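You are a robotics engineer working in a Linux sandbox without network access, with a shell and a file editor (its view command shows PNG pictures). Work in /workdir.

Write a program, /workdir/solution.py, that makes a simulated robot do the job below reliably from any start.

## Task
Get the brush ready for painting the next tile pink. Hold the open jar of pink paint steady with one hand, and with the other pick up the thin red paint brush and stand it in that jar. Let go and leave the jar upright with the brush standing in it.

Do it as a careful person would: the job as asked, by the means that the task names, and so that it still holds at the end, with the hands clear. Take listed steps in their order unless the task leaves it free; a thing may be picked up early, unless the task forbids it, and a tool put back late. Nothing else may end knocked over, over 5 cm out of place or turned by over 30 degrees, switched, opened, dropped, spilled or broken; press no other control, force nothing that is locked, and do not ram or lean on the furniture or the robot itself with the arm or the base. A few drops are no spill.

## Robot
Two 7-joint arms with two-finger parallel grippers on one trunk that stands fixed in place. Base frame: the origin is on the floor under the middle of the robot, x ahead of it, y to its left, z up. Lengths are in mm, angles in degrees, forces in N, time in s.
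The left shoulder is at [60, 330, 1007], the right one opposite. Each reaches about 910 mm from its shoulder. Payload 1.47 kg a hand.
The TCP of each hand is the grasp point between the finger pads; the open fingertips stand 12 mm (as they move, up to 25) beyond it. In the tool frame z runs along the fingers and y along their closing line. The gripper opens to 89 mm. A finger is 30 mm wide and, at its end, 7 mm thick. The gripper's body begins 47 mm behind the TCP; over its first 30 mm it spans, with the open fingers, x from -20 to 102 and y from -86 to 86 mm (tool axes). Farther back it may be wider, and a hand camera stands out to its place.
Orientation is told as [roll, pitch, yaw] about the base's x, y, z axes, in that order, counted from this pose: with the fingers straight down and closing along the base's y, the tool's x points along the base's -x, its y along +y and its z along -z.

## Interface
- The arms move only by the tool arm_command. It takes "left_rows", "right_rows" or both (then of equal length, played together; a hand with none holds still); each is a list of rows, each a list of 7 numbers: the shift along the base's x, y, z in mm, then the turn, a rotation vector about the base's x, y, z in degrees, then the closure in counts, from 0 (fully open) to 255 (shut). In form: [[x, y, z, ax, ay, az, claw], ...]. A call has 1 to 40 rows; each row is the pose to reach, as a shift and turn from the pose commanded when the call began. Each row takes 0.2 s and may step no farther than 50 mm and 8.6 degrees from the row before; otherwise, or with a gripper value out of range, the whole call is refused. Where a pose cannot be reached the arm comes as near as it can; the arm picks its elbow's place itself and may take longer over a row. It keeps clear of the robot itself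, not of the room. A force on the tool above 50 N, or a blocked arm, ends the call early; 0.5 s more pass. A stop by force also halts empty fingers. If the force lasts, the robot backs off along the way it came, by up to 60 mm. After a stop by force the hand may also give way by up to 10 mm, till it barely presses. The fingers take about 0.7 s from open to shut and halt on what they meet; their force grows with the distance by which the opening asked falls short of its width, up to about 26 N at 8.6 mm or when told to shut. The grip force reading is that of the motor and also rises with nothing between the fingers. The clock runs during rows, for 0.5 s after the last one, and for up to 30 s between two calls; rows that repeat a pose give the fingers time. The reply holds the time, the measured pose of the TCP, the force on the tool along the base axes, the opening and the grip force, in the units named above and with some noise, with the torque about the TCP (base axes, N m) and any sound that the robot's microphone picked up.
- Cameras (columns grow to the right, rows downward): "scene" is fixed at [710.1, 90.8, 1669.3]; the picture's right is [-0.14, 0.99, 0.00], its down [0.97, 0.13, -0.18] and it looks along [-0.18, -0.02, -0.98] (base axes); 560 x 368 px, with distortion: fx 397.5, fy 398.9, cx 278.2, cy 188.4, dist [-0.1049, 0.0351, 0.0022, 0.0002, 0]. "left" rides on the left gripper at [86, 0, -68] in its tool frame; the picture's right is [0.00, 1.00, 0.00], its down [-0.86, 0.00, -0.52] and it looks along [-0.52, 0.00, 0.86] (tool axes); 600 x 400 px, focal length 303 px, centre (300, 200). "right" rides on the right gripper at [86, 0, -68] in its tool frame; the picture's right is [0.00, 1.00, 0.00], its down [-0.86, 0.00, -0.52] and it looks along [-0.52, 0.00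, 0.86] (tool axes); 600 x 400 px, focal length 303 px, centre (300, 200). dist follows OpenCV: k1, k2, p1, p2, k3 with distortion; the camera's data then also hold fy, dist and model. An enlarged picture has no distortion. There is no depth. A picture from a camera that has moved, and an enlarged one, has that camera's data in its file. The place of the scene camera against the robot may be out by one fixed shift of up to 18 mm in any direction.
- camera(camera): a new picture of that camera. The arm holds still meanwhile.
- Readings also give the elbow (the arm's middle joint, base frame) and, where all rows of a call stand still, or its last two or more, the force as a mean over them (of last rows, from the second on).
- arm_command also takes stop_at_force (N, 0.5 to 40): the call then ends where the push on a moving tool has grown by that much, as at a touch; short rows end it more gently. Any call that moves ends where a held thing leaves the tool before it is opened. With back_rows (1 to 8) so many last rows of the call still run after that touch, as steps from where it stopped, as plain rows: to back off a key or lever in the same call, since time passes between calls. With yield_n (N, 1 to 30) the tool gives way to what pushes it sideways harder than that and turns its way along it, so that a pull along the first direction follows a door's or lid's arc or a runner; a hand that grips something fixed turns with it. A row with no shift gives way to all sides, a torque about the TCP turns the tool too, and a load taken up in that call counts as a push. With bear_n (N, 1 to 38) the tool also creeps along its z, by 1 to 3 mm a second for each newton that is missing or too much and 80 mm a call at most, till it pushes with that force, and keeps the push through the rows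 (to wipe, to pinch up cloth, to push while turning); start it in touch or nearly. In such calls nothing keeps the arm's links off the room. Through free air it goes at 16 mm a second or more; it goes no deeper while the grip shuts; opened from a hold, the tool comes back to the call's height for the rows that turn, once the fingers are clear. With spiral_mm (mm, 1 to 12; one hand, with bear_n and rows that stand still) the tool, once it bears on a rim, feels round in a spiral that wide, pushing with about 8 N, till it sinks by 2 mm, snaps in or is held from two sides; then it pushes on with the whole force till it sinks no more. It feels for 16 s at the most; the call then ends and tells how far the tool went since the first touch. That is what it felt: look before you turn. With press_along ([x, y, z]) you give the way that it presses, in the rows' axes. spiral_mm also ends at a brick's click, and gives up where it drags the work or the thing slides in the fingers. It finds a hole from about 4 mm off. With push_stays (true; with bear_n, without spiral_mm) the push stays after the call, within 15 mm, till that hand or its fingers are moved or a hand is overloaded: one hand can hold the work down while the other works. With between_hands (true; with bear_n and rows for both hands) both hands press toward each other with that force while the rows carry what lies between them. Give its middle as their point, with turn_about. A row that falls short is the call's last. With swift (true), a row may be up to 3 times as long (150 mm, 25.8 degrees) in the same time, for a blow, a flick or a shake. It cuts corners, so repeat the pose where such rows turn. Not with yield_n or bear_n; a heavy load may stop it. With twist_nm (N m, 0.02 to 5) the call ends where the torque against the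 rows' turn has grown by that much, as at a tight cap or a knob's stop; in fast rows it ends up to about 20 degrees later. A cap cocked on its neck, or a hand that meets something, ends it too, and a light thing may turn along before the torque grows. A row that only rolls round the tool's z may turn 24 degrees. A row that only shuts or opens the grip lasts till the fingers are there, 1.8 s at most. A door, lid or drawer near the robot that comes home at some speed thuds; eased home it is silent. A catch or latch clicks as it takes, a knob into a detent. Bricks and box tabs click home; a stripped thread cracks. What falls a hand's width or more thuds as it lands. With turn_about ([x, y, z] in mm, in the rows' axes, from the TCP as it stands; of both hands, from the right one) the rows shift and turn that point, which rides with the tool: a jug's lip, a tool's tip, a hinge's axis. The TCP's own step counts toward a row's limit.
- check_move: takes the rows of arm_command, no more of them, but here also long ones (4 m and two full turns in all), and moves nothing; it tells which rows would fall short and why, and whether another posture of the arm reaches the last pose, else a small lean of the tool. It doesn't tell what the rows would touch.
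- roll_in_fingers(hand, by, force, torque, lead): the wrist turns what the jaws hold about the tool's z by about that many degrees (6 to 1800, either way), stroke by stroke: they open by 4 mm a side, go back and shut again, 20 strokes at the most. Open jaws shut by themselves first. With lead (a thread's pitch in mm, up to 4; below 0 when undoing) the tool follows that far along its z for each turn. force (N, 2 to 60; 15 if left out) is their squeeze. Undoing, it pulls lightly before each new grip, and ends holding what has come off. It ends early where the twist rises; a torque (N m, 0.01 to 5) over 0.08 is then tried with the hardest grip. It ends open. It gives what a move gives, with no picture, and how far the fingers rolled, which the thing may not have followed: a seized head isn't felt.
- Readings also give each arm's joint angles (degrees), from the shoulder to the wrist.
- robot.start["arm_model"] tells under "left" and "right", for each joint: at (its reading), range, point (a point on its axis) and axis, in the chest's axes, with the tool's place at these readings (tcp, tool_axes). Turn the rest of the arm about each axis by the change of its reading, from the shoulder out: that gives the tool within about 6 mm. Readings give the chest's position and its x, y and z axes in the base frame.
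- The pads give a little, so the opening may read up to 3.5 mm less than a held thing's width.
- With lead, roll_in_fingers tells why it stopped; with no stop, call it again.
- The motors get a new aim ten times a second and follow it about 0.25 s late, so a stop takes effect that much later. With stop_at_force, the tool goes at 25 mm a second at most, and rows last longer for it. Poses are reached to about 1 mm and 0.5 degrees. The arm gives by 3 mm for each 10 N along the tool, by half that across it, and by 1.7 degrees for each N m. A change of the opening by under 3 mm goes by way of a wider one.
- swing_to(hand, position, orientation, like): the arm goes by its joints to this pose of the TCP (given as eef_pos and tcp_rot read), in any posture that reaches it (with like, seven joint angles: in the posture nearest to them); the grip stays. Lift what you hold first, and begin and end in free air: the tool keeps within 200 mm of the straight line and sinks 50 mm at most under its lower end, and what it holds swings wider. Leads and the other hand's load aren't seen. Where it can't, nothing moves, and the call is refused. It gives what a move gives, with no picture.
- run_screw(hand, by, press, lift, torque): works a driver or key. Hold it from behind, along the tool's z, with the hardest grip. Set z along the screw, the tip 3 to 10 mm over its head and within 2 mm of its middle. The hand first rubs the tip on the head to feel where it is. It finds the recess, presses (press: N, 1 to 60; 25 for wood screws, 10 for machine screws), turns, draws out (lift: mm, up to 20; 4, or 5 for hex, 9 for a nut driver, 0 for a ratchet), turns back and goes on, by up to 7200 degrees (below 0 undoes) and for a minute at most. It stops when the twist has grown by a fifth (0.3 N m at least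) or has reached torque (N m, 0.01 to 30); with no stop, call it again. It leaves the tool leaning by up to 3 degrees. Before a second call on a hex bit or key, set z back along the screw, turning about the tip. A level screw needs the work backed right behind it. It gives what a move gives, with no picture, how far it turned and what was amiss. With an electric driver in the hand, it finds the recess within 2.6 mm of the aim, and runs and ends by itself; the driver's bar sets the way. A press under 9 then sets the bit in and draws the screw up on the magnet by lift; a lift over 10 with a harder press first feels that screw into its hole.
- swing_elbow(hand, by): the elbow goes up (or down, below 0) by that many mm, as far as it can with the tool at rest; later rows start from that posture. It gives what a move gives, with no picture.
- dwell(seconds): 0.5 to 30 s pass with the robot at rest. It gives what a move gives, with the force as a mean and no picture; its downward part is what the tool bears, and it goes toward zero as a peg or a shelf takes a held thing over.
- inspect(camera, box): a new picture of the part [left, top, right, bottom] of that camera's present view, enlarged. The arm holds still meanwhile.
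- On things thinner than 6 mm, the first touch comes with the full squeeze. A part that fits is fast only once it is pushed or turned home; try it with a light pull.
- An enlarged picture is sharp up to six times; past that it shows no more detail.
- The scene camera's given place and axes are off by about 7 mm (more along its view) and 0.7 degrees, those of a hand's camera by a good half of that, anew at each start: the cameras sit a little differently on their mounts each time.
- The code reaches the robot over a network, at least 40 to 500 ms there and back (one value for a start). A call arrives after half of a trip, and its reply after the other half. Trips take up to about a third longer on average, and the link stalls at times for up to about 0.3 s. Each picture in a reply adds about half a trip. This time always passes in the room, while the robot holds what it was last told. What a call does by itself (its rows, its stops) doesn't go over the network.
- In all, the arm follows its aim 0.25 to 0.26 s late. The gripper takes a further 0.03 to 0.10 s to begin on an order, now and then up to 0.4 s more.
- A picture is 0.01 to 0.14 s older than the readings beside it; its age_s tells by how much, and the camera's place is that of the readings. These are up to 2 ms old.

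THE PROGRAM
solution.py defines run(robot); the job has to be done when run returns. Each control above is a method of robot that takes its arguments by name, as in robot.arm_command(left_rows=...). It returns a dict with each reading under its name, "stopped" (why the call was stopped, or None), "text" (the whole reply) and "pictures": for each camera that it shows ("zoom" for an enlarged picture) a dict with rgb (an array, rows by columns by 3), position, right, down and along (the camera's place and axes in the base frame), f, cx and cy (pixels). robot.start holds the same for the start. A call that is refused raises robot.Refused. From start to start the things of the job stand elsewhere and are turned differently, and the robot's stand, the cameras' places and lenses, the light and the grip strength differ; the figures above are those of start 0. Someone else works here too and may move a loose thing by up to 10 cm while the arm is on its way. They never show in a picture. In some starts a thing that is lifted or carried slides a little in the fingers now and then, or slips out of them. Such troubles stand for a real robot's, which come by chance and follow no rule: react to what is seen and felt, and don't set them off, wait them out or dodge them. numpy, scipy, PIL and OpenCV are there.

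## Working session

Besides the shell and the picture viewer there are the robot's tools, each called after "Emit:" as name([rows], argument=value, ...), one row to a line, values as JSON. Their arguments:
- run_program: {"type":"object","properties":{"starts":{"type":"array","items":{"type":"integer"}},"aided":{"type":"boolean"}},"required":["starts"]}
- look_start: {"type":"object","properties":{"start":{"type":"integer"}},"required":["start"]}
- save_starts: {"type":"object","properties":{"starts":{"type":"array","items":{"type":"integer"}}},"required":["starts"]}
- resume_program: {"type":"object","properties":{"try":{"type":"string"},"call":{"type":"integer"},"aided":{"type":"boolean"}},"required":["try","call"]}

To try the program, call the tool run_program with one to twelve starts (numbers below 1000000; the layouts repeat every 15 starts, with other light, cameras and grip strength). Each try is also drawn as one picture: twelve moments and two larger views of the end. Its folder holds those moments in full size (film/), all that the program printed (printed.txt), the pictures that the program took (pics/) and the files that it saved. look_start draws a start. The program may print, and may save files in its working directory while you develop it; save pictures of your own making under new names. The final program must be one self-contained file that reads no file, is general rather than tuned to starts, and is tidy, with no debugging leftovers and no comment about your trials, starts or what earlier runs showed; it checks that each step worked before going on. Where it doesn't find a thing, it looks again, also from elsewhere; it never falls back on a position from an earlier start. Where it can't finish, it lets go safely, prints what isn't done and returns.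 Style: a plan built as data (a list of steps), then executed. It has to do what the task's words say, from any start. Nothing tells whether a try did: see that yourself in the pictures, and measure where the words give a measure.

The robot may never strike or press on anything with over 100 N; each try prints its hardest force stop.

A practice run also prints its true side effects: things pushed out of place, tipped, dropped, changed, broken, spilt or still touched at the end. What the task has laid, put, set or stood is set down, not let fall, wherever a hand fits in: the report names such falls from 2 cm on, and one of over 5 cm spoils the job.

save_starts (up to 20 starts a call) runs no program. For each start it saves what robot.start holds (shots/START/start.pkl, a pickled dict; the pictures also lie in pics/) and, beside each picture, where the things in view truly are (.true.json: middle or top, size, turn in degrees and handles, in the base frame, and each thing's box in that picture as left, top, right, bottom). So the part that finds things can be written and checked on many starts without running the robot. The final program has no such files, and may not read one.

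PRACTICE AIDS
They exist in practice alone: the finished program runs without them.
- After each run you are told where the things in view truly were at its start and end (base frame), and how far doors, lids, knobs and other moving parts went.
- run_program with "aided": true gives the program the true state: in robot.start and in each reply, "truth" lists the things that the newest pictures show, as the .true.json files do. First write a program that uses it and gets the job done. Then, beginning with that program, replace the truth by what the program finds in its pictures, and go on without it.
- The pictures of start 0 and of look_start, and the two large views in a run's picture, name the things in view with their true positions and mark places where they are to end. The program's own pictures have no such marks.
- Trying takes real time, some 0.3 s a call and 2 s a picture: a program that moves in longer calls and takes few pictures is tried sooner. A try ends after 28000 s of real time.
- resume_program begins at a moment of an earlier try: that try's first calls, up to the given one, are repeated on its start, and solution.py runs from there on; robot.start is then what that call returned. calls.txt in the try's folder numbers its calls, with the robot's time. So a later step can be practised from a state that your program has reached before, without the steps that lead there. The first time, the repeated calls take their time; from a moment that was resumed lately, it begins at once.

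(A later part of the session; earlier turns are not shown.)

Emit:
run_program(starts=[300012,450013,600014,1212,1213,1214,101,217,336,499,9000,77777])

```text
start 300012: the program ran to its end; ended at 132 s after 71 calls; force stops 0; side effects: none; picture: runs/019_start300012/film.png
truly, at the start (base frame, mm): paint jar middle [731.0, 9.0, 757.0], turned 43.0 degrees; fine paint brush middle [510.0, -161.0, 723.0], turned -43.0 degrees; spray bottle button middle [594.0, -435.0, 861.0], slid to -0.0 (shut 0.0, open 4.0); sanding disc middle [504.0, -271.0, 720.0], turned -135.0 degrees; spray head middle [594.0, -435.0, 788.0], turned -115.0 degrees; folding palette middle [556.0, -208.0, 728.0], turned -135.0 degrees; flat paint brush middle [575.0, -308.0, 737.0], turned -70.0 degrees; spray bottle middle [594.0, -435.0, 780.0], turned -115.0 degrees; palette lid middle [630.0, -281.0, 725.0], turned to 180.0 degrees (shut 0.0, open 180.0); bear dish middle [688.0, -63.0, 736.0], turned -139.0 degrees; paint pot cap middle [768.0, -17.0, 763.0], turned 19.0 degrees; marker middle [616.0, -379.0, 729.0], turned -48.0 degrees; round paint brush middle [682.0, -259.0, 736.0], turned 97.0 degrees
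truly, at the end (base frame, mm): paint jar middle [731.0, 10.0, 757.0], turned 44.0 degrees; fine paint brush middle [711.0, -12.0, 816.0], turned 129.0 degrees; paint pot cap middle [768.0, -17.0, 763.0], turned 19.0 degrees; paint pot cap middle [791.0, 9.0, 763.0], turned 10.0 degrees; paint pot middle [768.0, -17.0, 746.0], turned 19.0 degrees; paint pot middle [791.0, 9.0, 746.0], turned 10.0 degrees; bear dish middle [688.0, -63.0, 736.0], turned -139.0 degrees; paint pot cap middle [816.0, -13.0, 763.0], turned 1.0 degrees; folding palette middle [556.0, -207.0, 728.0], turned -135.0 degrees; paint pot middle [816.0, -13.0, 746.0], turned 1.0 degrees; panda tile middle [768.0, -73.0, 730.0], turned -137.0 degrees; piglet tile middle [723.0, -169.0, 730.0], turned -143.0 degrees; bubble wrap middle [862.0, 145.0, 724.0], its own corners [[885.0, 194.0, 739.0], [822.0, 118.0, 735.0], [840.0, 95.0, 738.0], [903.0, 171.0, 735.0]], 90% lying open; paint pot cap middle [840.0, -34.0, 763.0], turned -8.0 degrees; cutting mat middle [711.0, -194.0, 721.0], turned -135.0 degrees; paint pot middle [840.0, -35.0, 746.0], turned -8.0 degrees
truly, parts that move: spray bottle button slides from 0 (shut) to 4 (open) mm: -0 at the start, -0 to -0 on the way, -0 at the end; palette lid turns from 0 (shut) to 180 (open) degrees: 180 at the start, 180 to 180 on the way, 180 at the end
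Done: the brush stands in the upright jar and both hands are clear.

start 450013: the program ran to its end; ended at 125 s after 72 calls; force stops 0; side effects: none; picture: runs/019_start450013/film.png
truly, at the start (base frame, mm): paint jar middle [750.0, 88.0, 756.0], turned 84.0 degrees; fine paint brush middle [545.0, -126.0, 723.0], turned -43.0 degrees; sanding disc middle [540.0, -235.0, 720.0], turned -135.0 degrees; spray bottle button middle [629.0, -399.0, 861.0], slid to -0.0 (shut 0.0, open 4.0); folding palette middle [592.0, -172.0, 728.0], turned -135.0 degrees; spray head middle [629.0, -399.0, 788.0], turned -115.0 degrees; flat paint brush middle [610.0, -273.0, 737.0], turned -70.0 degrees; palette lid middle [665.0, -246.0, 725.0], turned to 180.0 degrees (shut 0.0, open 180.0); spray bottle middle [629.0, -399.0, 780.0], turned -115.0 degrees; marker middle [652.0, -344.0, 729.0], turned -48.0 degrees; round paint brush middle [717.0, -223.0, 736.0], turned 97.0 degrees; marker cap middle [706.0, -296.0, 730.0], turned -48.0 degrees; paint tube middle [690.0, -362.0, 729.0], turned -98.0 degrees; cutting mat middle [746.0, -159.0, 721.0], turned -135.0 degrees; paint tube middle [662.0, -416.0, 727.0], turned 117.0 degrees; bear dish middle [724.0, -27.0, 736.0], turned -139.0 degrees
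truly, at the end (base frame, mm): paint jar middle [750.0, 88.0, 756.0], turned 84.0 degrees; fine paint brush middle [730.0, 66.0, 815.0], turned 132.0 degrees; bear dish middle [724.0, -27.0, 736.0], turned -139.0 degrees; paint pot cap middle [803.0, 18.0, 763.0], turned 19.0 degrees; paint pot cap middle [826.0, 44.0, 763.0], turned 10.0 degrees; paint pot middle [803.0, 18.0, 746.0], turned 19.0 degrees; paint pot middle [826.0, 44.0, 746.0], turned 10.0 degrees; folding palette middle [592.0, -172.0, 728.0], turned -135.0 degrees; paint pot cap middle [851.0, 23.0, 763.0], turned 1.0 degrees; piglet tile middle [759.0, -133.0, 730.0], turned -143.0 degrees; panda tile middle [804.0, -38.0, 730.0], turned -137.0 degrees; bubble wrap middle [897.0, 180.0, 724.0], its own corners [[921.0, 230.0, 739.0], [857.0, 154.0, 735.0], [876.0, 131.0, 738.0], [939.0, 206.0, 735.0]], 90% lying open; cutting mat middle [746.0, -159.0, 721.0], turned -135.0 degrees; round paint brush middle [717.0, -224.0, 736.0], turned 97.0 degrees; paint pot cap middle [876.0, 1.0, 763.0], turned -8.0 degrees; sanding disc middle [540.0, -235.0, 720.0], turned -135.0 degrees
truly, parts that move: spray bottle button slides from 0 (shut) to 4 (open) mm: -0 at the start, -0 to -0 on the way, -0 at the end; palette lid turns from 0 (shut) to 180 (open) degrees: 180 at the start, 180 to 180 on the way, 180 at the end
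Could not see the brush stand in the upright jar: the jar is not seen upright where it stood
Done: the brush stands in the upright jar and both hands are clear.

start 600014: the program ran to its end; ended at 109 s after 71 calls; force stops 0; side effects: none; picture: runs/019_start600014/film.png
truly, at the start (base frame, mm): paint jar middle [764.0, 172.0, 756.0], turned -103.0 degrees; fine paint brush middle [545.0, -55.0, 723.0], turned -43.0 degrees; sanding disc middle [540.0, -165.0, 720.0], turned -135.0 degrees; spray bottle button middle [629.0, -329.0, 861.0], slid to -0.0 (shut 0.0, open 4.0); folding palette middle [592.0, -102.0, 728.0], turned -135.0 degrees; spray head middle [629.0, -329.0, 788.0], turned -115.0 degrees; flat paint brush middle [610.0, -202.0, 737.0], turned -70.0 degrees; palette lid middle [665.0, -175.0, 725.0], turned to 180.0 degrees (shut 0.0, open 180.0); spray bottle middle [629.0, -329.0, 780.0], turned -115.0 degrees; marker middle [652.0, -273.0, 729.0], turned -48.0 degrees; round paint brush middle [717.0, -153.0, 736.0], turned 97.0 degrees; marker cap middle [706.0, -225.0, 730.0], turned -48.0 degrees; paint tube middle [690.0, -292.0, 729.0], turned -98.0 degrees; cutting mat middle [746.0, -88.0, 721.0], turned -135.0 degrees; piglet tile middle [759.0, -63.0, 730.0], turned -143.0 degrees; paint tube middle [662.0, -345.0, 727.0], turned 117.0 degrees
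truly, at the end (base frame, mm): paint jar middle [766.0, 175.0, 756.0], turned -103.0 degrees; fine paint brush middle [752.0, 150.0, 815.0], turned 132.0 degrees; bear dish middle [724.0, 43.0, 736.0], turned -140.0 degrees; paint pot cap middle [826.0, 115.0, 763.0], turned 10.0 degrees; paint pot cap middle [803.0, 89.0, 763.0], turned 19.0 degrees; paint pot middle [826.0, 115.0, 746.0], turned 10.0 degrees; paint pot middle [803.0, 89.0, 746.0], turned 19.0 degrees; folding palette middle [592.0, -102.0, 728.0], turned -135.0 degrees; panda tile middle [804.0, 33.0, 730.0], turned -137.0 degrees; piglet tile middle [759.0, -63.0, 730.0], turned -143.0 degrees; paint pot cap middle [851.0, 93.0, 763.0], turned 1.0 degrees; cutting mat middle [746.0, -88.0, 721.0], turned -135.0 degrees; bubble wrap middle [897.0, 250.0, 724.0], its own corners [[921.0, 300.0, 739.0], [857.0, 224.0, 735.0], [876.0, 201.0, 738.0], [939.0, 277.0, 735.0]], 90% lying open; paint pot cap middle [876.0, 71.0, 763.0], turned -8.0 degrees; round paint brush middle [717.0, -153.0, 736.0], turned 97.0 degrees; cow tile middle [854.0, -8.0, 730.0], turned -147.0 degrees
truly, parts that move: spray bottle button slides from 0 (shut) to 4 (open) mm: -0 at the start, -0 to -0 on the way, -0 at the end; palette lid turns from 0 (shut) to 180 (open) degrees: 180 at the start, 180 to 180 on the way, 180 at the end
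Done: the brush stands in the upright jar and both hands are clear.

start 1212: the program ran to its end; ended at 134 s after 71 calls; force stops 0; side effects: none; picture: runs/019_start1212/film.png
truly, at the start (base frame, mm): paint jar middle [731.0, 9.0, 757.0], turned 43.0 degrees; fine paint brush middle [510.0, -161.0, 723.0], turned -43.0 degrees; spray bottle button middle [594.0, -435.0, 861.0], slid to -0.0 (shut 0.0, open 4.0); spray head middle [594.0, -435.0, 788.0], turned -115.0 degrees; sanding disc middle [504.0, -271.0, 720.0], turned -135.0 degrees; flat paint brush middle [575.0, -308.0, 737.0], turned -70.0 degrees; folding palette middle [556.0, -208.0, 728.0], turned -135.0 degrees; spray bottle middle [594.0, -435.0, 780.0], turned -115.0 degrees; palette lid middle [630.0, -281.0, 725.0], turned to 180.0 degrees (shut 0.0, open 180.0); marker middle [616.0, -379.0, 729.0], turned -48.0 degrees; round paint brush middle [682.0, -259.0, 736.0], turned 97.0 degrees; varnish can button middle [735.0, -516.0, 913.0], slid to -0.0 (shut 0.0, open 4.0); marker cap middle [671.0, -331.0, 730.0], turned -48.0 degrees; paint tube middle [654.0, -398.0, 729.0], turned -98.0 degrees
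truly, at the end (base frame, mm): paint jar middle [730.0, 8.0, 757.0], turned 43.0 degrees; fine paint brush middle [709.0, -13.0, 815.0], turned 129.0 degrees; paint pot cap middle [768.0, -17.0, 763.0], turned 19.0 degrees; paint pot cap middle [791.0, 9.0, 763.0], turned 10.0 degrees; paint pot middle [768.0, -17.0, 746.0], turned 19.0 degrees; paint pot middle [791.0, 9.0, 746.0], turned 10.0 degrees; bear dish middle [688.0, -63.0, 736.0], turned -139.0 degrees; folding palette middle [556.0, -208.0, 728.0], turned -135.0 degrees; paint pot cap middle [816.0, -13.0, 763.0], turned 1.0 degrees; paint pot middle [816.0, -13.0, 746.0], turned 1.0 degrees; panda tile middle [768.0, -73.0, 730.0], turned -137.0 degrees; piglet tile middle [723.0, -169.0, 730.0], turned -143.0 degrees; paint pot cap middle [840.0, -34.0, 763.0], turned -8.0 degrees; cutting mat middle [711.0, -194.0, 721.0], turned -135.0 degrees; bubble wrap middle [862.0, 145.0, 724.0], its own corners [[885.0, 194.0, 739.0], [822.0, 118.0, 735.0], [840.0, 95.0, 738.0], [903.0, 171.0, 735.0]], 90% lying open; paint pot middle [840.0, -35.0, 746.0], turned -8.0 degrees
truly, parts that move: spray bottle button slides from 0 (shut) to 4 (open) mm: -0 at the start, -0 to -0 on the way, -0 at the end; palette lid turns from 0 (shut) to 180 (open) degrees: 180 at the start, 180 to 180 on the way, 180 at the end; varnish can button slides from 0 (shut) to 4 (open) mm: -0 at the start, -0 to -0 on the way, -0 at the end
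Done: the brush stands in the upright jar and both hands are clear.

start 1213: the program ran to its end; ended at 138 s after 70 calls; force stops 0; side effects: none; picture: runs/019_start1213/film.png
truly, at the start (base frame, mm): paint jar middle [750.0, 88.0, 756.0], turned 84.0 degrees; fine paint brush middle [545.0, -126.0, 723.0], turned -43.0 degrees; sanding disc middle [540.0, -235.0, 720.0], turned -135.0 degrees; folding palette middle [592.0, -172.0, 728.0], turned -135.0 degrees; spray bottle button middle [629.0, -400.0, 861.0], slid to -0.0 (shut 0.0, open 4.0); flat paint brush middle [610.0, -273.0, 737.0], turned -70.0 degrees; spray head middle [629.0, -400.0, 788.0], turned -115.0 degrees; palette lid middle [665.0, -246.0, 725.0], turned to 180.0 degrees (shut 0.0, open 180.0); spray bottle middle [629.0, -400.0, 780.0], turned -115.0 degrees; round paint brush middle [717.0, -224.0, 736.0], turned 97.0 degrees; marker middle [652.0, -344.0, 729.0], turned -48.0 degrees; bear dish middle [724.0, -28.0, 736.0], turned -139.0 degrees; marker cap middle [706.0, -296.0, 730.0], turned -48.0 degrees; cutting mat middle [746.0, -159.0, 721.0], turned -135.0 degrees; piglet tile middle [759.0, -134.0, 730.0], turned -143.0 degrees
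truly, at the end (base frame, mm): paint jar middle [750.0, 88.0, 756.0], turned 85.0 degrees; fine paint brush middle [734.0, 65.0, 815.0], turned 133.0 degrees; bear dish middle [724.0, -28.0, 736.0], turned -140.0 degrees; paint pot cap middle [803.0, 18.0, 763.0], turned 19.0 degrees; paint pot cap middle [826.0, 44.0, 763.0], turned 10.0 degrees; folding palette middle [593.0, -172.0, 728.0], turned -135.0 degrees; paint pot middle [803.0, 18.0, 746.0], turned 19.0 degrees; paint pot middle [826.0, 44.0, 746.0], turned 10.0 degrees; piglet tile middle [759.0, -134.0, 730.0], turned -143.0 degrees; paint pot cap middle [851.0, 22.0, 763.0], turned 1.0 degrees; panda tile middle [804.0, -38.0, 730.0], turned -137.0 degrees; cutting mat middle [746.0, -159.0, 721.0], turned -135.0 degrees; bubble wrap middle [897.0, 180.0, 724.0], its own corners [[921.0, 229.0, 739.0], [857.0, 153.0, 735.0], [876.0, 131.0, 738.0], [939.0, 206.0, 735.0]], 90% lying open; round paint brush middle [718.0, -224.0, 736.0], turned 97.0 degrees; sanding disc middle [539.0, -235.0, 720.0], turned -135.0 degrees; paint pot cap middle [876.0, 1.0, 763.0], turned -8.0 degrees
truly, parts that move: spray bottle button slides from 0 (shut) to 4 (open) mm: -0 at the start, -0 to -0 on the way, -0 at the end; palette lid turns from 0 (shut) to 180 (open) degrees: 180 at the start, 180 to 180 on the way, 180 at the end
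Done: the brush stands in the upright jar and both hands are clear.

start 1214: the program ran to its end; ended at 109 s after 71 calls; force stops 0; side effects: none; picture: runs/019_start1214/film.png
truly, at the start (base frame, mm): paint jar middle [764.0, 172.0, 756.0], turned -103.0 degrees; fine paint brush middle [545.0, -55.0, 723.0], turned -43.0 degrees; sanding disc middle [540.0, -165.0, 720.0], turned -135.0 degrees; spray bottle button middle [629.0, -329.0, 861.0], slid to -0.0 (shut 0.0, open 4.0); folding palette middle [592.0, -101.0, 728.0], turned -135.0 degrees; flat paint brush middle [610.0, -202.0, 737.0], turned -70.0 degrees; spray head middle [629.0, -329.0, 788.0], turned -115.0 degrees; palette lid middle [665.0, -175.0, 725.0], turned to 180.0 degrees (shut 0.0, open 180.0); spray bottle middle [629.0, -329.0, 780.0], turned -115.0 degrees; marker middle [652.0, -273.0, 729.0], turned -48.0 degrees; round paint brush middle [717.0, -153.0, 736.0], turned 97.0 degrees; marker cap middle [706.0, -225.0, 730.0], turned -48.0 degrees; paint tube middle [690.0, -292.0, 729.0], turned -98.0 degrees; small tube cap middle [637.0, -358.0, 728.0], turned 117.0 degrees; cutting mat middle [746.0, -88.0, 721.0], turned -135.0 degrees; piglet tile middle [759.0, -63.0, 730.0], turned -143.0 degrees
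truly, at the end (base frame, mm): paint jar middle [764.0, 173.0, 756.0], turned -104.0 degrees; fine paint brush middle [748.0, 149.0, 815.0], turned 131.0 degrees; bear dish middle [724.0, 43.0, 736.0], turned -140.0 degrees; paint pot cap middle [803.0, 89.0, 763.0], turned 19.0 degrees; paint pot cap middle [826.0, 115.0, 763.0], turned 10.0 degrees; paint pot middle [803.0, 89.0, 746.0], turned 19.0 degrees; paint pot middle [826.0, 115.0, 746.0], turned 10.0 degrees; folding palette middle [592.0, -101.0, 728.0], turned -135.0 degrees; piglet tile middle [759.0, -63.0, 730.0], turned -143.0 degrees; panda tile middle [804.0, 33.0, 730.0], turned -137.0 degrees; paint pot cap middle [851.0, 93.0, 763.0], turned 1.0 degrees; cutting mat middle [746.0, -88.0, 721.0], turned -135.0 degrees; bubble wrap middle [897.0, 251.0, 724.0], its own corners [[921.0, 300.0, 739.0], [857.0, 224.0, 735.0], [876.0, 201.0, 738.0], [939.0, 277.0, 735.0]], 90% lying open; paint pot cap middle [876.0, 72.0, 763.0], turned -8.0 degrees; round paint brush middle [717.0, -153.0, 736.0], turned 97.0 degrees; cow tile middle [854.0, -8.0, 730.0], turned -147.0 degrees
truly, parts that move: spray bottle button slides from 0 (shut) to 4 (open) mm: -0 at the start, -0 to -0 on the way, -0 at the end; palette lid turns from 0 (shut) to 180 (open) degrees: 180 at the start, 180 to 180 on the way, 180 at the end
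Done: the brush stands in the upright jar and both hands are clear.

start 101: the program ran to its end; ended at 112 s after 71 calls; force stops 0; side effects: none; picture: runs/019_start101/film.png
truly, at the start (base frame, mm): paint jar middle [789.0, 50.0, 756.0], turned -85.0 degrees; fine paint brush middle [545.0, -196.0, 723.0], turned -43.0 degrees; folding palette middle [592.0, -243.0, 728.0], turned -135.0 degrees; sanding disc middle [540.0, -306.0, 720.0], turned -135.0 degrees; flat paint brush middle [610.0, -344.0, 737.0], turned -70.0 degrees; spray bottle button middle [629.0, -470.0, 861.0], slid to -0.0 (shut 0.0, open 4.0); spray head middle [629.0, -470.0, 788.0], turned -115.0 degrees; palette lid middle [665.0, -316.0, 725.0], turned to 180.0 degrees (shut 0.0, open 180.0); bear dish middle [724.0, -98.0, 736.0], turned -139.0 degrees; round paint brush middle [717.0, -294.0, 736.0], turned 97.0 degrees; spray bottle middle [629.0, -470.0, 780.0], turned -115.0 degrees
truly, at the end (base frame, mm): paint jar middle [789.0, 50.0, 756.0], turned -85.0 degrees; fine paint brush middle [770.0, 28.0, 815.0], turned 127.0 degrees; bear dish middle [724.0, -98.0, 736.0], turned -140.0 degrees; paint pot cap middle [803.0, -53.0, 763.0], turned 19.0 degrees; paint pot cap middle [826.0, -26.0, 763.0], turned 10.0 degrees; paint pot middle [826.0, -26.0, 746.0], turned 10.0 degrees; paint pot middle [803.0, -53.0, 746.0], turned 19.0 degrees; bubble wrap middle [897.0, 109.0, 724.0], its own corners [[921.0, 159.0, 739.0], [857.0, 83.0, 735.0], [876.0, 60.0, 738.0], [939.0, 135.0, 735.0]], 90% lying open; panda tile middle [804.0, -108.0, 730.0], turned -137.0 degrees; paint pot cap middle [851.0, -48.0, 763.0], turned 1.0 degrees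; piglet tile middle [759.0, -204.0, 730.0], turned -143.0 degrees; folding palette middle [592.0, -243.0, 728.0], turned -135.0 degrees; paint pot cap middle [876.0, -70.0, 763.0], turned -8.0 degrees; cutting mat middle [746.0, -229.0, 721.0], turned -135.0 degrees; paint pot middle [876.0, -70.0, 746.0], turned -8.0 degrees; cow tile middle [854.0, -150.0, 730.0], turned -147.0 degrees
truly, parts that move: spray bottle button slides from 0 (shut) to 4 (open) mm: -0 at the start, -0 to -0 on the way, -0 at the end; palette lid turns from 0 (shut) to 180 (open) degrees: 180 at the start, 180 to 180 on the way, 180 at the end
Done: the brush stands in the upright jar and both hands are clear.

start 217: the program ran to its end; ended at 118 s after 71 calls; force stops 0; side effects: none; picture: runs/019_start217/film.png
truly, at the start (base frame, mm): paint jar middle [833.0, 173.0, 754.0], turned 32.0 degrees; fine paint brush middle [581.0, -91.0, 723.0], turned -43.0 degrees; sanding disc middle [575.0, -200.0, 720.0], turned -135.0 degrees
truly, at the end (base frame, mm): paint jar middle [834.0, 174.0, 754.0], turned 33.0 degrees; fine paint brush middle [817.0, 150.0, 814.0], turned 133.0 degrees; bear dish middle [759.0, 8.0, 736.0], turned -139.0 degrees; paint pot cap middle [838.0, 53.0, 763.0], turned 19.0 degrees; paint pot middle [838.0, 53.0, 746.0], turned 19.0 degrees; paint pot cap middle [862.0, 79.0, 763.0], turned 10.0 degrees; paint pot middle [862.0, 79.0, 746.0], turned 10.0 degrees; bubble wrap middle [933.0, 215.0, 724.0], its own corners [[956.0, 265.0, 739.0], [893.0, 189.0, 735.0], [911.0, 166.0, 738.0], [974.0, 241.0, 735.0]], 90% lying open; paint pot cap middle [886.0, 58.0, 763.0], turned 1.0 degrees; panda tile middle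 [839.0, -2.0, 730.0], turned -137.0 degrees; paint pot cap middle [911.0, 36.0, 763.0], turned -8.0 degrees; piglet tile middle [794.0, -98.0, 730.0], turned -143.0 degrees; paint pot middle [911.0, 36.0, 746.0], turned -8.0 degrees; cutting mat middle [782.0, -123.0, 721.0], turned -135.0 degrees; folding palette middle [627.0, -137.0, 728.0], turned -135.0 degrees; paint pot cap middle [936.0, 14.0, 763.0], turned -17.0 degrees
truly, parts that move: palette lid turns from 0 (shut) to 180 (open) degrees: 180 at the start, 180 to 180 on the way, 180 at the end
Done: the brush stands in the upright jar and both hands are clear.

start 336: the program ran to its end; ended at 111 s after 71 calls; force stops 0; side effects: none; picture: runs/019_start336/film.png
truly, at the start (base frame, mm): paint jar middle [841.0, 157.0, 756.0], turned 127.0 degrees; fine paint brush middle [581.0, -90.0, 723.0], turned -43.0 degrees; spray bottle button middle [665.0, -364.0, 861.0], slid to -0.0 (shut 0.0, open 4.0); sanding disc middle [575.0, -200.0, 720.0], turned -135.0 degrees; spray head middle [665.0, -364.0, 788.0], turned -115.0 degrees; folding palette middle [627.0, -137.0, 728.0], turned -135.0 degrees; flat paint brush middle [646.0, -238.0, 737.0], turned -70.0 degrees; spray bottle middle [665.0, -364.0, 780.0], turned -115.0 degrees; palette lid middle [700.0, -210.0, 725.0], turned to 180.0 degrees (shut 0.0, open 180.0); marker middle [687.0, -308.0, 729.0], turned -48.0 degrees
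truly, at the end (base frame, mm): paint jar middle [843.0, 159.0, 756.0], turned 127.0 degrees; fine paint brush middle [826.0, 139.0, 816.0], turned 123.0 degrees; bear dish middle [759.0, 8.0, 736.0], turned -139.0 degrees; paint pot cap middle [838.0, 53.0, 763.0], turned 19.0 degrees; paint pot cap middle [862.0, 80.0, 763.0], turned 10.0 degrees; paint pot middle [838.0, 53.0, 746.0], turned 19.0 degrees; paint pot middle [862.0, 80.0, 746.0], turned 10.0 degrees; bubble wrap middle [933.0, 215.0, 724.0], its own corners [[956.0, 265.0, 739.0], [893.0, 189.0, 735.0], [911.0, 166.0, 738.0], [974.0, 241.0, 735.0]], 90% lying open; panda tile middle [839.0, -2.0, 730.0], turned -137.0 degrees; paint pot cap middle [886.0, 58.0, 763.0], turned 1.0 degrees; piglet tile middle [794.0, -98.0, 730.0], turned -143.0 degrees; paint pot cap middle [911.0, 36.0, 763.0], turned -8.0 degrees; paint pot middle [911.0, 36.0, 746.0], turned -8.0 degrees; cutting mat middle [782.0, -123.0, 721.0], turned -135.0 degrees; folding palette middle [627.0, -137.0, 728.0], turned -135.0 degrees; cow tile middle [890.0, -43.0, 730.0], turned -147.0 degrees
truly, parts that move: spray bottle button slides from 0 (shut) to 4 (open) mm: -0 at the start, -0 to -0 on the way, -0 at the end; palette lid turns from 0 (shut) to 180 (open) degrees: 180 at the start, 180 to 180 on the way, 180 at the end
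Done: the brush stands in the upright jar and both hands are clear.

start 499: the program ran to its end; ended at 153 s after 98 calls; force stops 0; side effects: none; picture: runs/019_start499/film.png
truly, at the start (base frame, mm): paint jar middle [796.0, 125.0, 756.0], turned -40.0 degrees; fine paint brush middle [545.0, -126.0, 723.0], turned -43.0 degrees; spray bottle button middle [629.0, -399.0, 861.0], slid to -0.0 (shut 0.0, open 4.0); spray head middle [629.0, -399.0, 788.0], turned -115.0 degrees; sanding disc middle [540.0, -235.0, 720.0], turned -135.0 degrees; flat paint brush middle [610.0, -273.0, 737.0], turned -70.0 degrees; folding palette middle [592.0, -172.0, 728.0], turned -135.0 degrees; spray bottle middle [629.0, -399.0, 780.0], turned -115.0 degrees; palette lid middle [665.0, -246.0, 725.0], turned to 180.0 degrees (shut 0.0, open 180.0); marker middle [652.0, -344.0, 729.0], turned -48.0 degrees; round paint brush middle [717.0, -223.0, 736.0], turned 97.0 degrees; marker cap middle [706.0, -296.0, 730.0], turned -48.0 degrees; paint tube middle [690.0, -362.0, 729.0], turned -98.0 degrees; small tube cap middle [637.0, -429.0, 728.0], turned 117.0 degrees; paint tube middle [662.0, -416.0, 727.0], turned 117.0 degrees; small tube cap middle [721.0, -367.0, 731.0], turned -98.0 degrees
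truly, at the end (base frame, mm): paint jar middle [797.0, 127.0, 756.0], turned -39.0 degrees; fine paint brush middle [783.0, 103.0, 815.0], turned 128.0 degrees; bear dish middle [724.0, -27.0, 736.0], turned -140.0 degrees; paint pot cap middle [803.0, 18.0, 763.0], turned 19.0 degrees; paint pot cap middle [826.0, 44.0, 763.0], turned 10.0 degrees; paint pot middle [803.0, 18.0, 746.0], turned 19.0 degrees; paint pot middle [826.0, 44.0, 746.0], turned 10.0 degrees; bubble wrap middle [897.0, 180.0, 724.0], its own corners [[921.0, 230.0, 739.0], [857.0, 154.0, 735.0], [876.0, 131.0, 738.0], [939.0, 206.0, 735.0]], 90% lying open; panda tile middle [804.0, -38.0, 730.0], turned -137.0 degrees; paint pot cap middle [851.0, 23.0, 763.0], turned 1.0 degrees; piglet tile middle [759.0, -134.0, 730.0], turned -143.0 degrees; paint pot cap middle [876.0, 1.0, 763.0], turned -8.0 degrees; folding palette middle [592.0, -172.0, 728.0], turned -135.0 degrees; cutting mat middle [746.0, -159.0, 721.0], turned -135.0 degrees; paint pot middle [876.0, 1.0, 746.0], turned -8.0 degrees; cow tile middle [854.0, -79.0, 730.0], turned -147.0 degrees
truly, parts that move: spray bottle button slides from 0 (shut) to 4 (open) mm: -0 at the start, -0 to -0 on the way, -0 at the end; palette lid turns from 0 (shut) to 180 (open) degrees: 180 at the start, 180 to 180 on the way, 180 at the end
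Done: the brush stands in the upright jar and both hands are clear.

start 9000: the program ran to its end; ended at 133 s after 71 calls; force stops 0; side effects: none; picture: runs/019_start9000/film.png
truly, at the start (base frame, mm): paint jar middle [783.0, 194.0, 754.0], turned 128.0 degrees; fine paint brush middle [545.0, -55.0, 723.0], turned -43.0 degrees; sanding disc middle [540.0, -165.0, 720.0], turned -135.0 degrees; spray bottle button middle [629.0, -329.0, 861.0], slid to -0.0 (shut 0.0, open 4.0); folding palette middle [592.0, -101.0, 728.0], turned -135.0 degrees; spray head middle [629.0, -329.0, 788.0], turned -115.0 degrees; flat paint brush middle [610.0, -202.0, 737.0], turned -70.0 degrees
truly, at the end (base frame, mm): paint jar middle [782.0, 193.0, 754.0], turned 127.0 degrees; fine paint brush middle [766.0, 168.0, 813.0], turned 139.0 degrees; bear dish middle [724.0, 43.0, 736.0], turned -139.0 degrees; paint pot cap middle [803.0, 89.0, 763.0], turned 19.0 degrees; paint pot cap middle [826.0, 115.0, 763.0], turned 10.0 degrees; paint pot middle [803.0, 89.0, 746.0], turned 19.0 degrees; paint pot middle [826.0, 115.0, 746.0], turned 10.0 degrees; panda tile middle [804.0, 33.0, 730.0], turned -137.0 degrees; paint pot cap middle [851.0, 93.0, 763.0], turned 1.0 degrees; piglet tile middle [759.0, -63.0, 730.0], turned -143.0 degrees; bubble wrap middle [897.0, 251.0, 724.0], its own corners [[921.0, 300.0, 739.0], [857.0, 224.0, 735.0], [876.0, 201.0, 738.0], [939.0, 277.0, 735.0]], 90% lying open; folding palette middle [592.0, -102.0, 728.0], turned -135.0 degrees; cutting mat middle [746.0, -88.0, 721.0], turned -135.0 degrees; paint pot cap middle [876.0, 72.0, 763.0], turned -8.0 degrees; paint pot middle [876.0, 72.0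, 746.0], turned -8.0 degrees; cow tile middle [854.0, -8.0, 730.0], turned -147.0 degrees
truly, parts that move: spray bottle button slides from 0 (shut) to 4 (open) mm: -0 at the start, -0 to -0 on the way, -0 at the end; palette lid turns from 0 (shut) to 180 (open) degrees: 180 at the start, 180 to 180 on the way, 180 at the end
Done: the brush stands in the upright jar and both hands are clear.

start 77777: the program ran to its end; ended at 107 s after 71 calls; force stops 0; side effects: none; picture: runs/019_start77777/film.png
truly, at the start (base frame, mm): paint jar middle [805.0, 128.0, 756.0], turned -84.0 degrees; fine paint brush middle [545.0, -126.0, 723.0], turned -43.0 degrees; sanding disc middle [540.0, -235.0, 720.0], turned -135.0 degrees; folding palette middle [592.0, -172.0, 728.0], turned -135.0 degrees; flat paint brush middle [610.0, -273.0, 737.0], turned -70.0 degrees; spray bottle button middle [629.0, -399.0, 861.0], slid to -0.0 (shut 0.0, open 4.0)
truly, at the end (base frame, mm): paint jar middle [808.0, 130.0, 756.0], turned -84.0 degrees; fine paint brush middle [795.0, 107.0, 815.0], turned 127.0 degrees; bear dish middle [724.0, -27.0, 736.0], turned -139.0 degrees; paint pot cap middle [803.0, 18.0, 763.0], turned 19.0 degrees; paint pot cap middle [826.0, 44.0, 763.0], turned 10.0 degrees; paint pot middle [803.0, 18.0, 746.0], turned 19.0 degrees; paint pot middle [826.0, 44.0, 746.0], turned 10.0 degrees; bubble wrap middle [897.0, 180.0, 724.0], its own corners [[921.0, 230.0, 739.0], [857.0, 154.0, 735.0], [876.0, 131.0, 738.0], [939.0, 206.0, 735.0]], 90% lying open; panda tile middle [804.0, -38.0, 730.0], turned -137.0 degrees; paint pot cap middle [851.0, 23.0, 763.0], turned 1.0 degrees; piglet tile middle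 [759.0, -133.0, 730.0], turned -143.0 degrees; paint pot cap middle [876.0, 1.0, 763.0], turned -8.0 degrees; paint pot middle [876.0, 1.0, 746.0], turned -8.0 degrees; cutting mat middle [746.0, -159.0, 721.0], turned -135.0 degrees; folding palette middle [592.0, -172.0, 728.0], turned -135.0 degrees; paint pot cap middle [900.0, -21.0, 763.0], turned -17.0 degrees
truly, parts that move: spray bottle button slides from 0 (shut) to 4 (open) mm: -0 at the start, -0 to -0 on the way, -0 at the end; palette lid turns from 0 (shut) to 180 (open) degrees: 180 at the start, 180 to 180 on the way, 180 at the end
Done: the brush stands in the upright jar and both hands are clear.
```

```bash
cd /workdir && ls runs | tail -30 && cat runs/019_start499/printed.txt && cut -c1-170 runs/019_start499/calls.txt
```

```text
016_start83
016_start84
016_start85
017_start86
017_start87
017_start88
018_start10509
018_start150000
018_start2425
018_start271216
018_start390002
018_start412338
018_start523459
018_start634565
018_start731
018_start745671
018_start856777
018_start967883
019_start101
019_start1212
019_start1213
019_start1214
019_start217
019_start300012
019_start336
019_start450013
019_start499
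019_start600014
019_start77777
019_start9000
Done: the brush stands in the upright jar and both hands are clear.
1 0.2 s camera
2 4.5 s swing_to
3 5.8 s dwell
4 6.0 s camera
5 9.4 s swing_to
6 10.7 s dwell
7 11.0 s camera
8 13.5 s swing_to
9 14.8 s dwell
10 15.1 s camera
11 17.5 s arm_command
12 17.8 s check_move
13 19.8 s arm_command
14 20.0 s camera
15 24.8 s arm_command
16 25.1 s camera
17 30.6 s arm_command
18 30.9 s camera
19 32.7 s arm_command
20 34.3 s arm_command
21 34.6 s camera
22 39.0 s swing_to
23 40.3 s dwell
24 40.6 s camera
25 43.0 s swing_to
26 44.3 s dwell
27 44.6 s camera
28 46.3 s swing_to
29 47.6 s dwell
30 47.9 s camera
31 49.4 s camera
32 53.4 s swing_to
33 54.7 s dwell
34 55.0 s camera
35 58.1 s swing_to
36 59.4 s dwell
37 59.7 s camera
38 62.0 s swing_to
39 63.2 s dwell
40 63.5 s camera
41 67.0 s swing_to
42 68.3 s dwell
43 68.6 s camera
44 70.6 s swing_to
45 71.9 s dwell
46 72.2 s camera
47 74.2 s swing_to
48 75.5 s dwell
49 75.8 s camera
50 77.8 s swing_to
51 79.1 s dwell
52 79.3 s camera
53 83.2 s swing_to
54 84.4 s dwell
55 84.7 s check_move
56 86.7 s arm_command
57 87.0 s camera
58 92.2 s arm_command
59 92.5 s camera
60 95.6 s arm_command
61 97.3 s dwell
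62 101.2 s arm_command
63 103.5 s dwell
64 105.1 s arm_command
65 107.1 s arm_command
66 107.3 s camera
67 107.8 s check_move
68 113.5 s arm_command
69 115.5 s arm_command
70 115.8 s camera
71 119.1 s arm_command
72 119.4 s camera
73 122.3 s arm_command
74 122.6 s camera
75 124.9 s arm_command
76 125.2 s camera
77 125.6 s camera
78 128.4 s arm_command
79 128.7 s camera
80 129.1 s camera
81 134.0 s arm_command
82 136.2 s dwell
83 137.9 s arm_command
84 139.5 s arm_command
85 143.7 s arm_command
86 143.9 s camera
87 144.4 s camera
88 146.2 s arm_command
89 147.8 s arm_command
90 151.4 s arm_command
91 151.7 s camera
92 152.2 s camera
93 152.7 s camera
```

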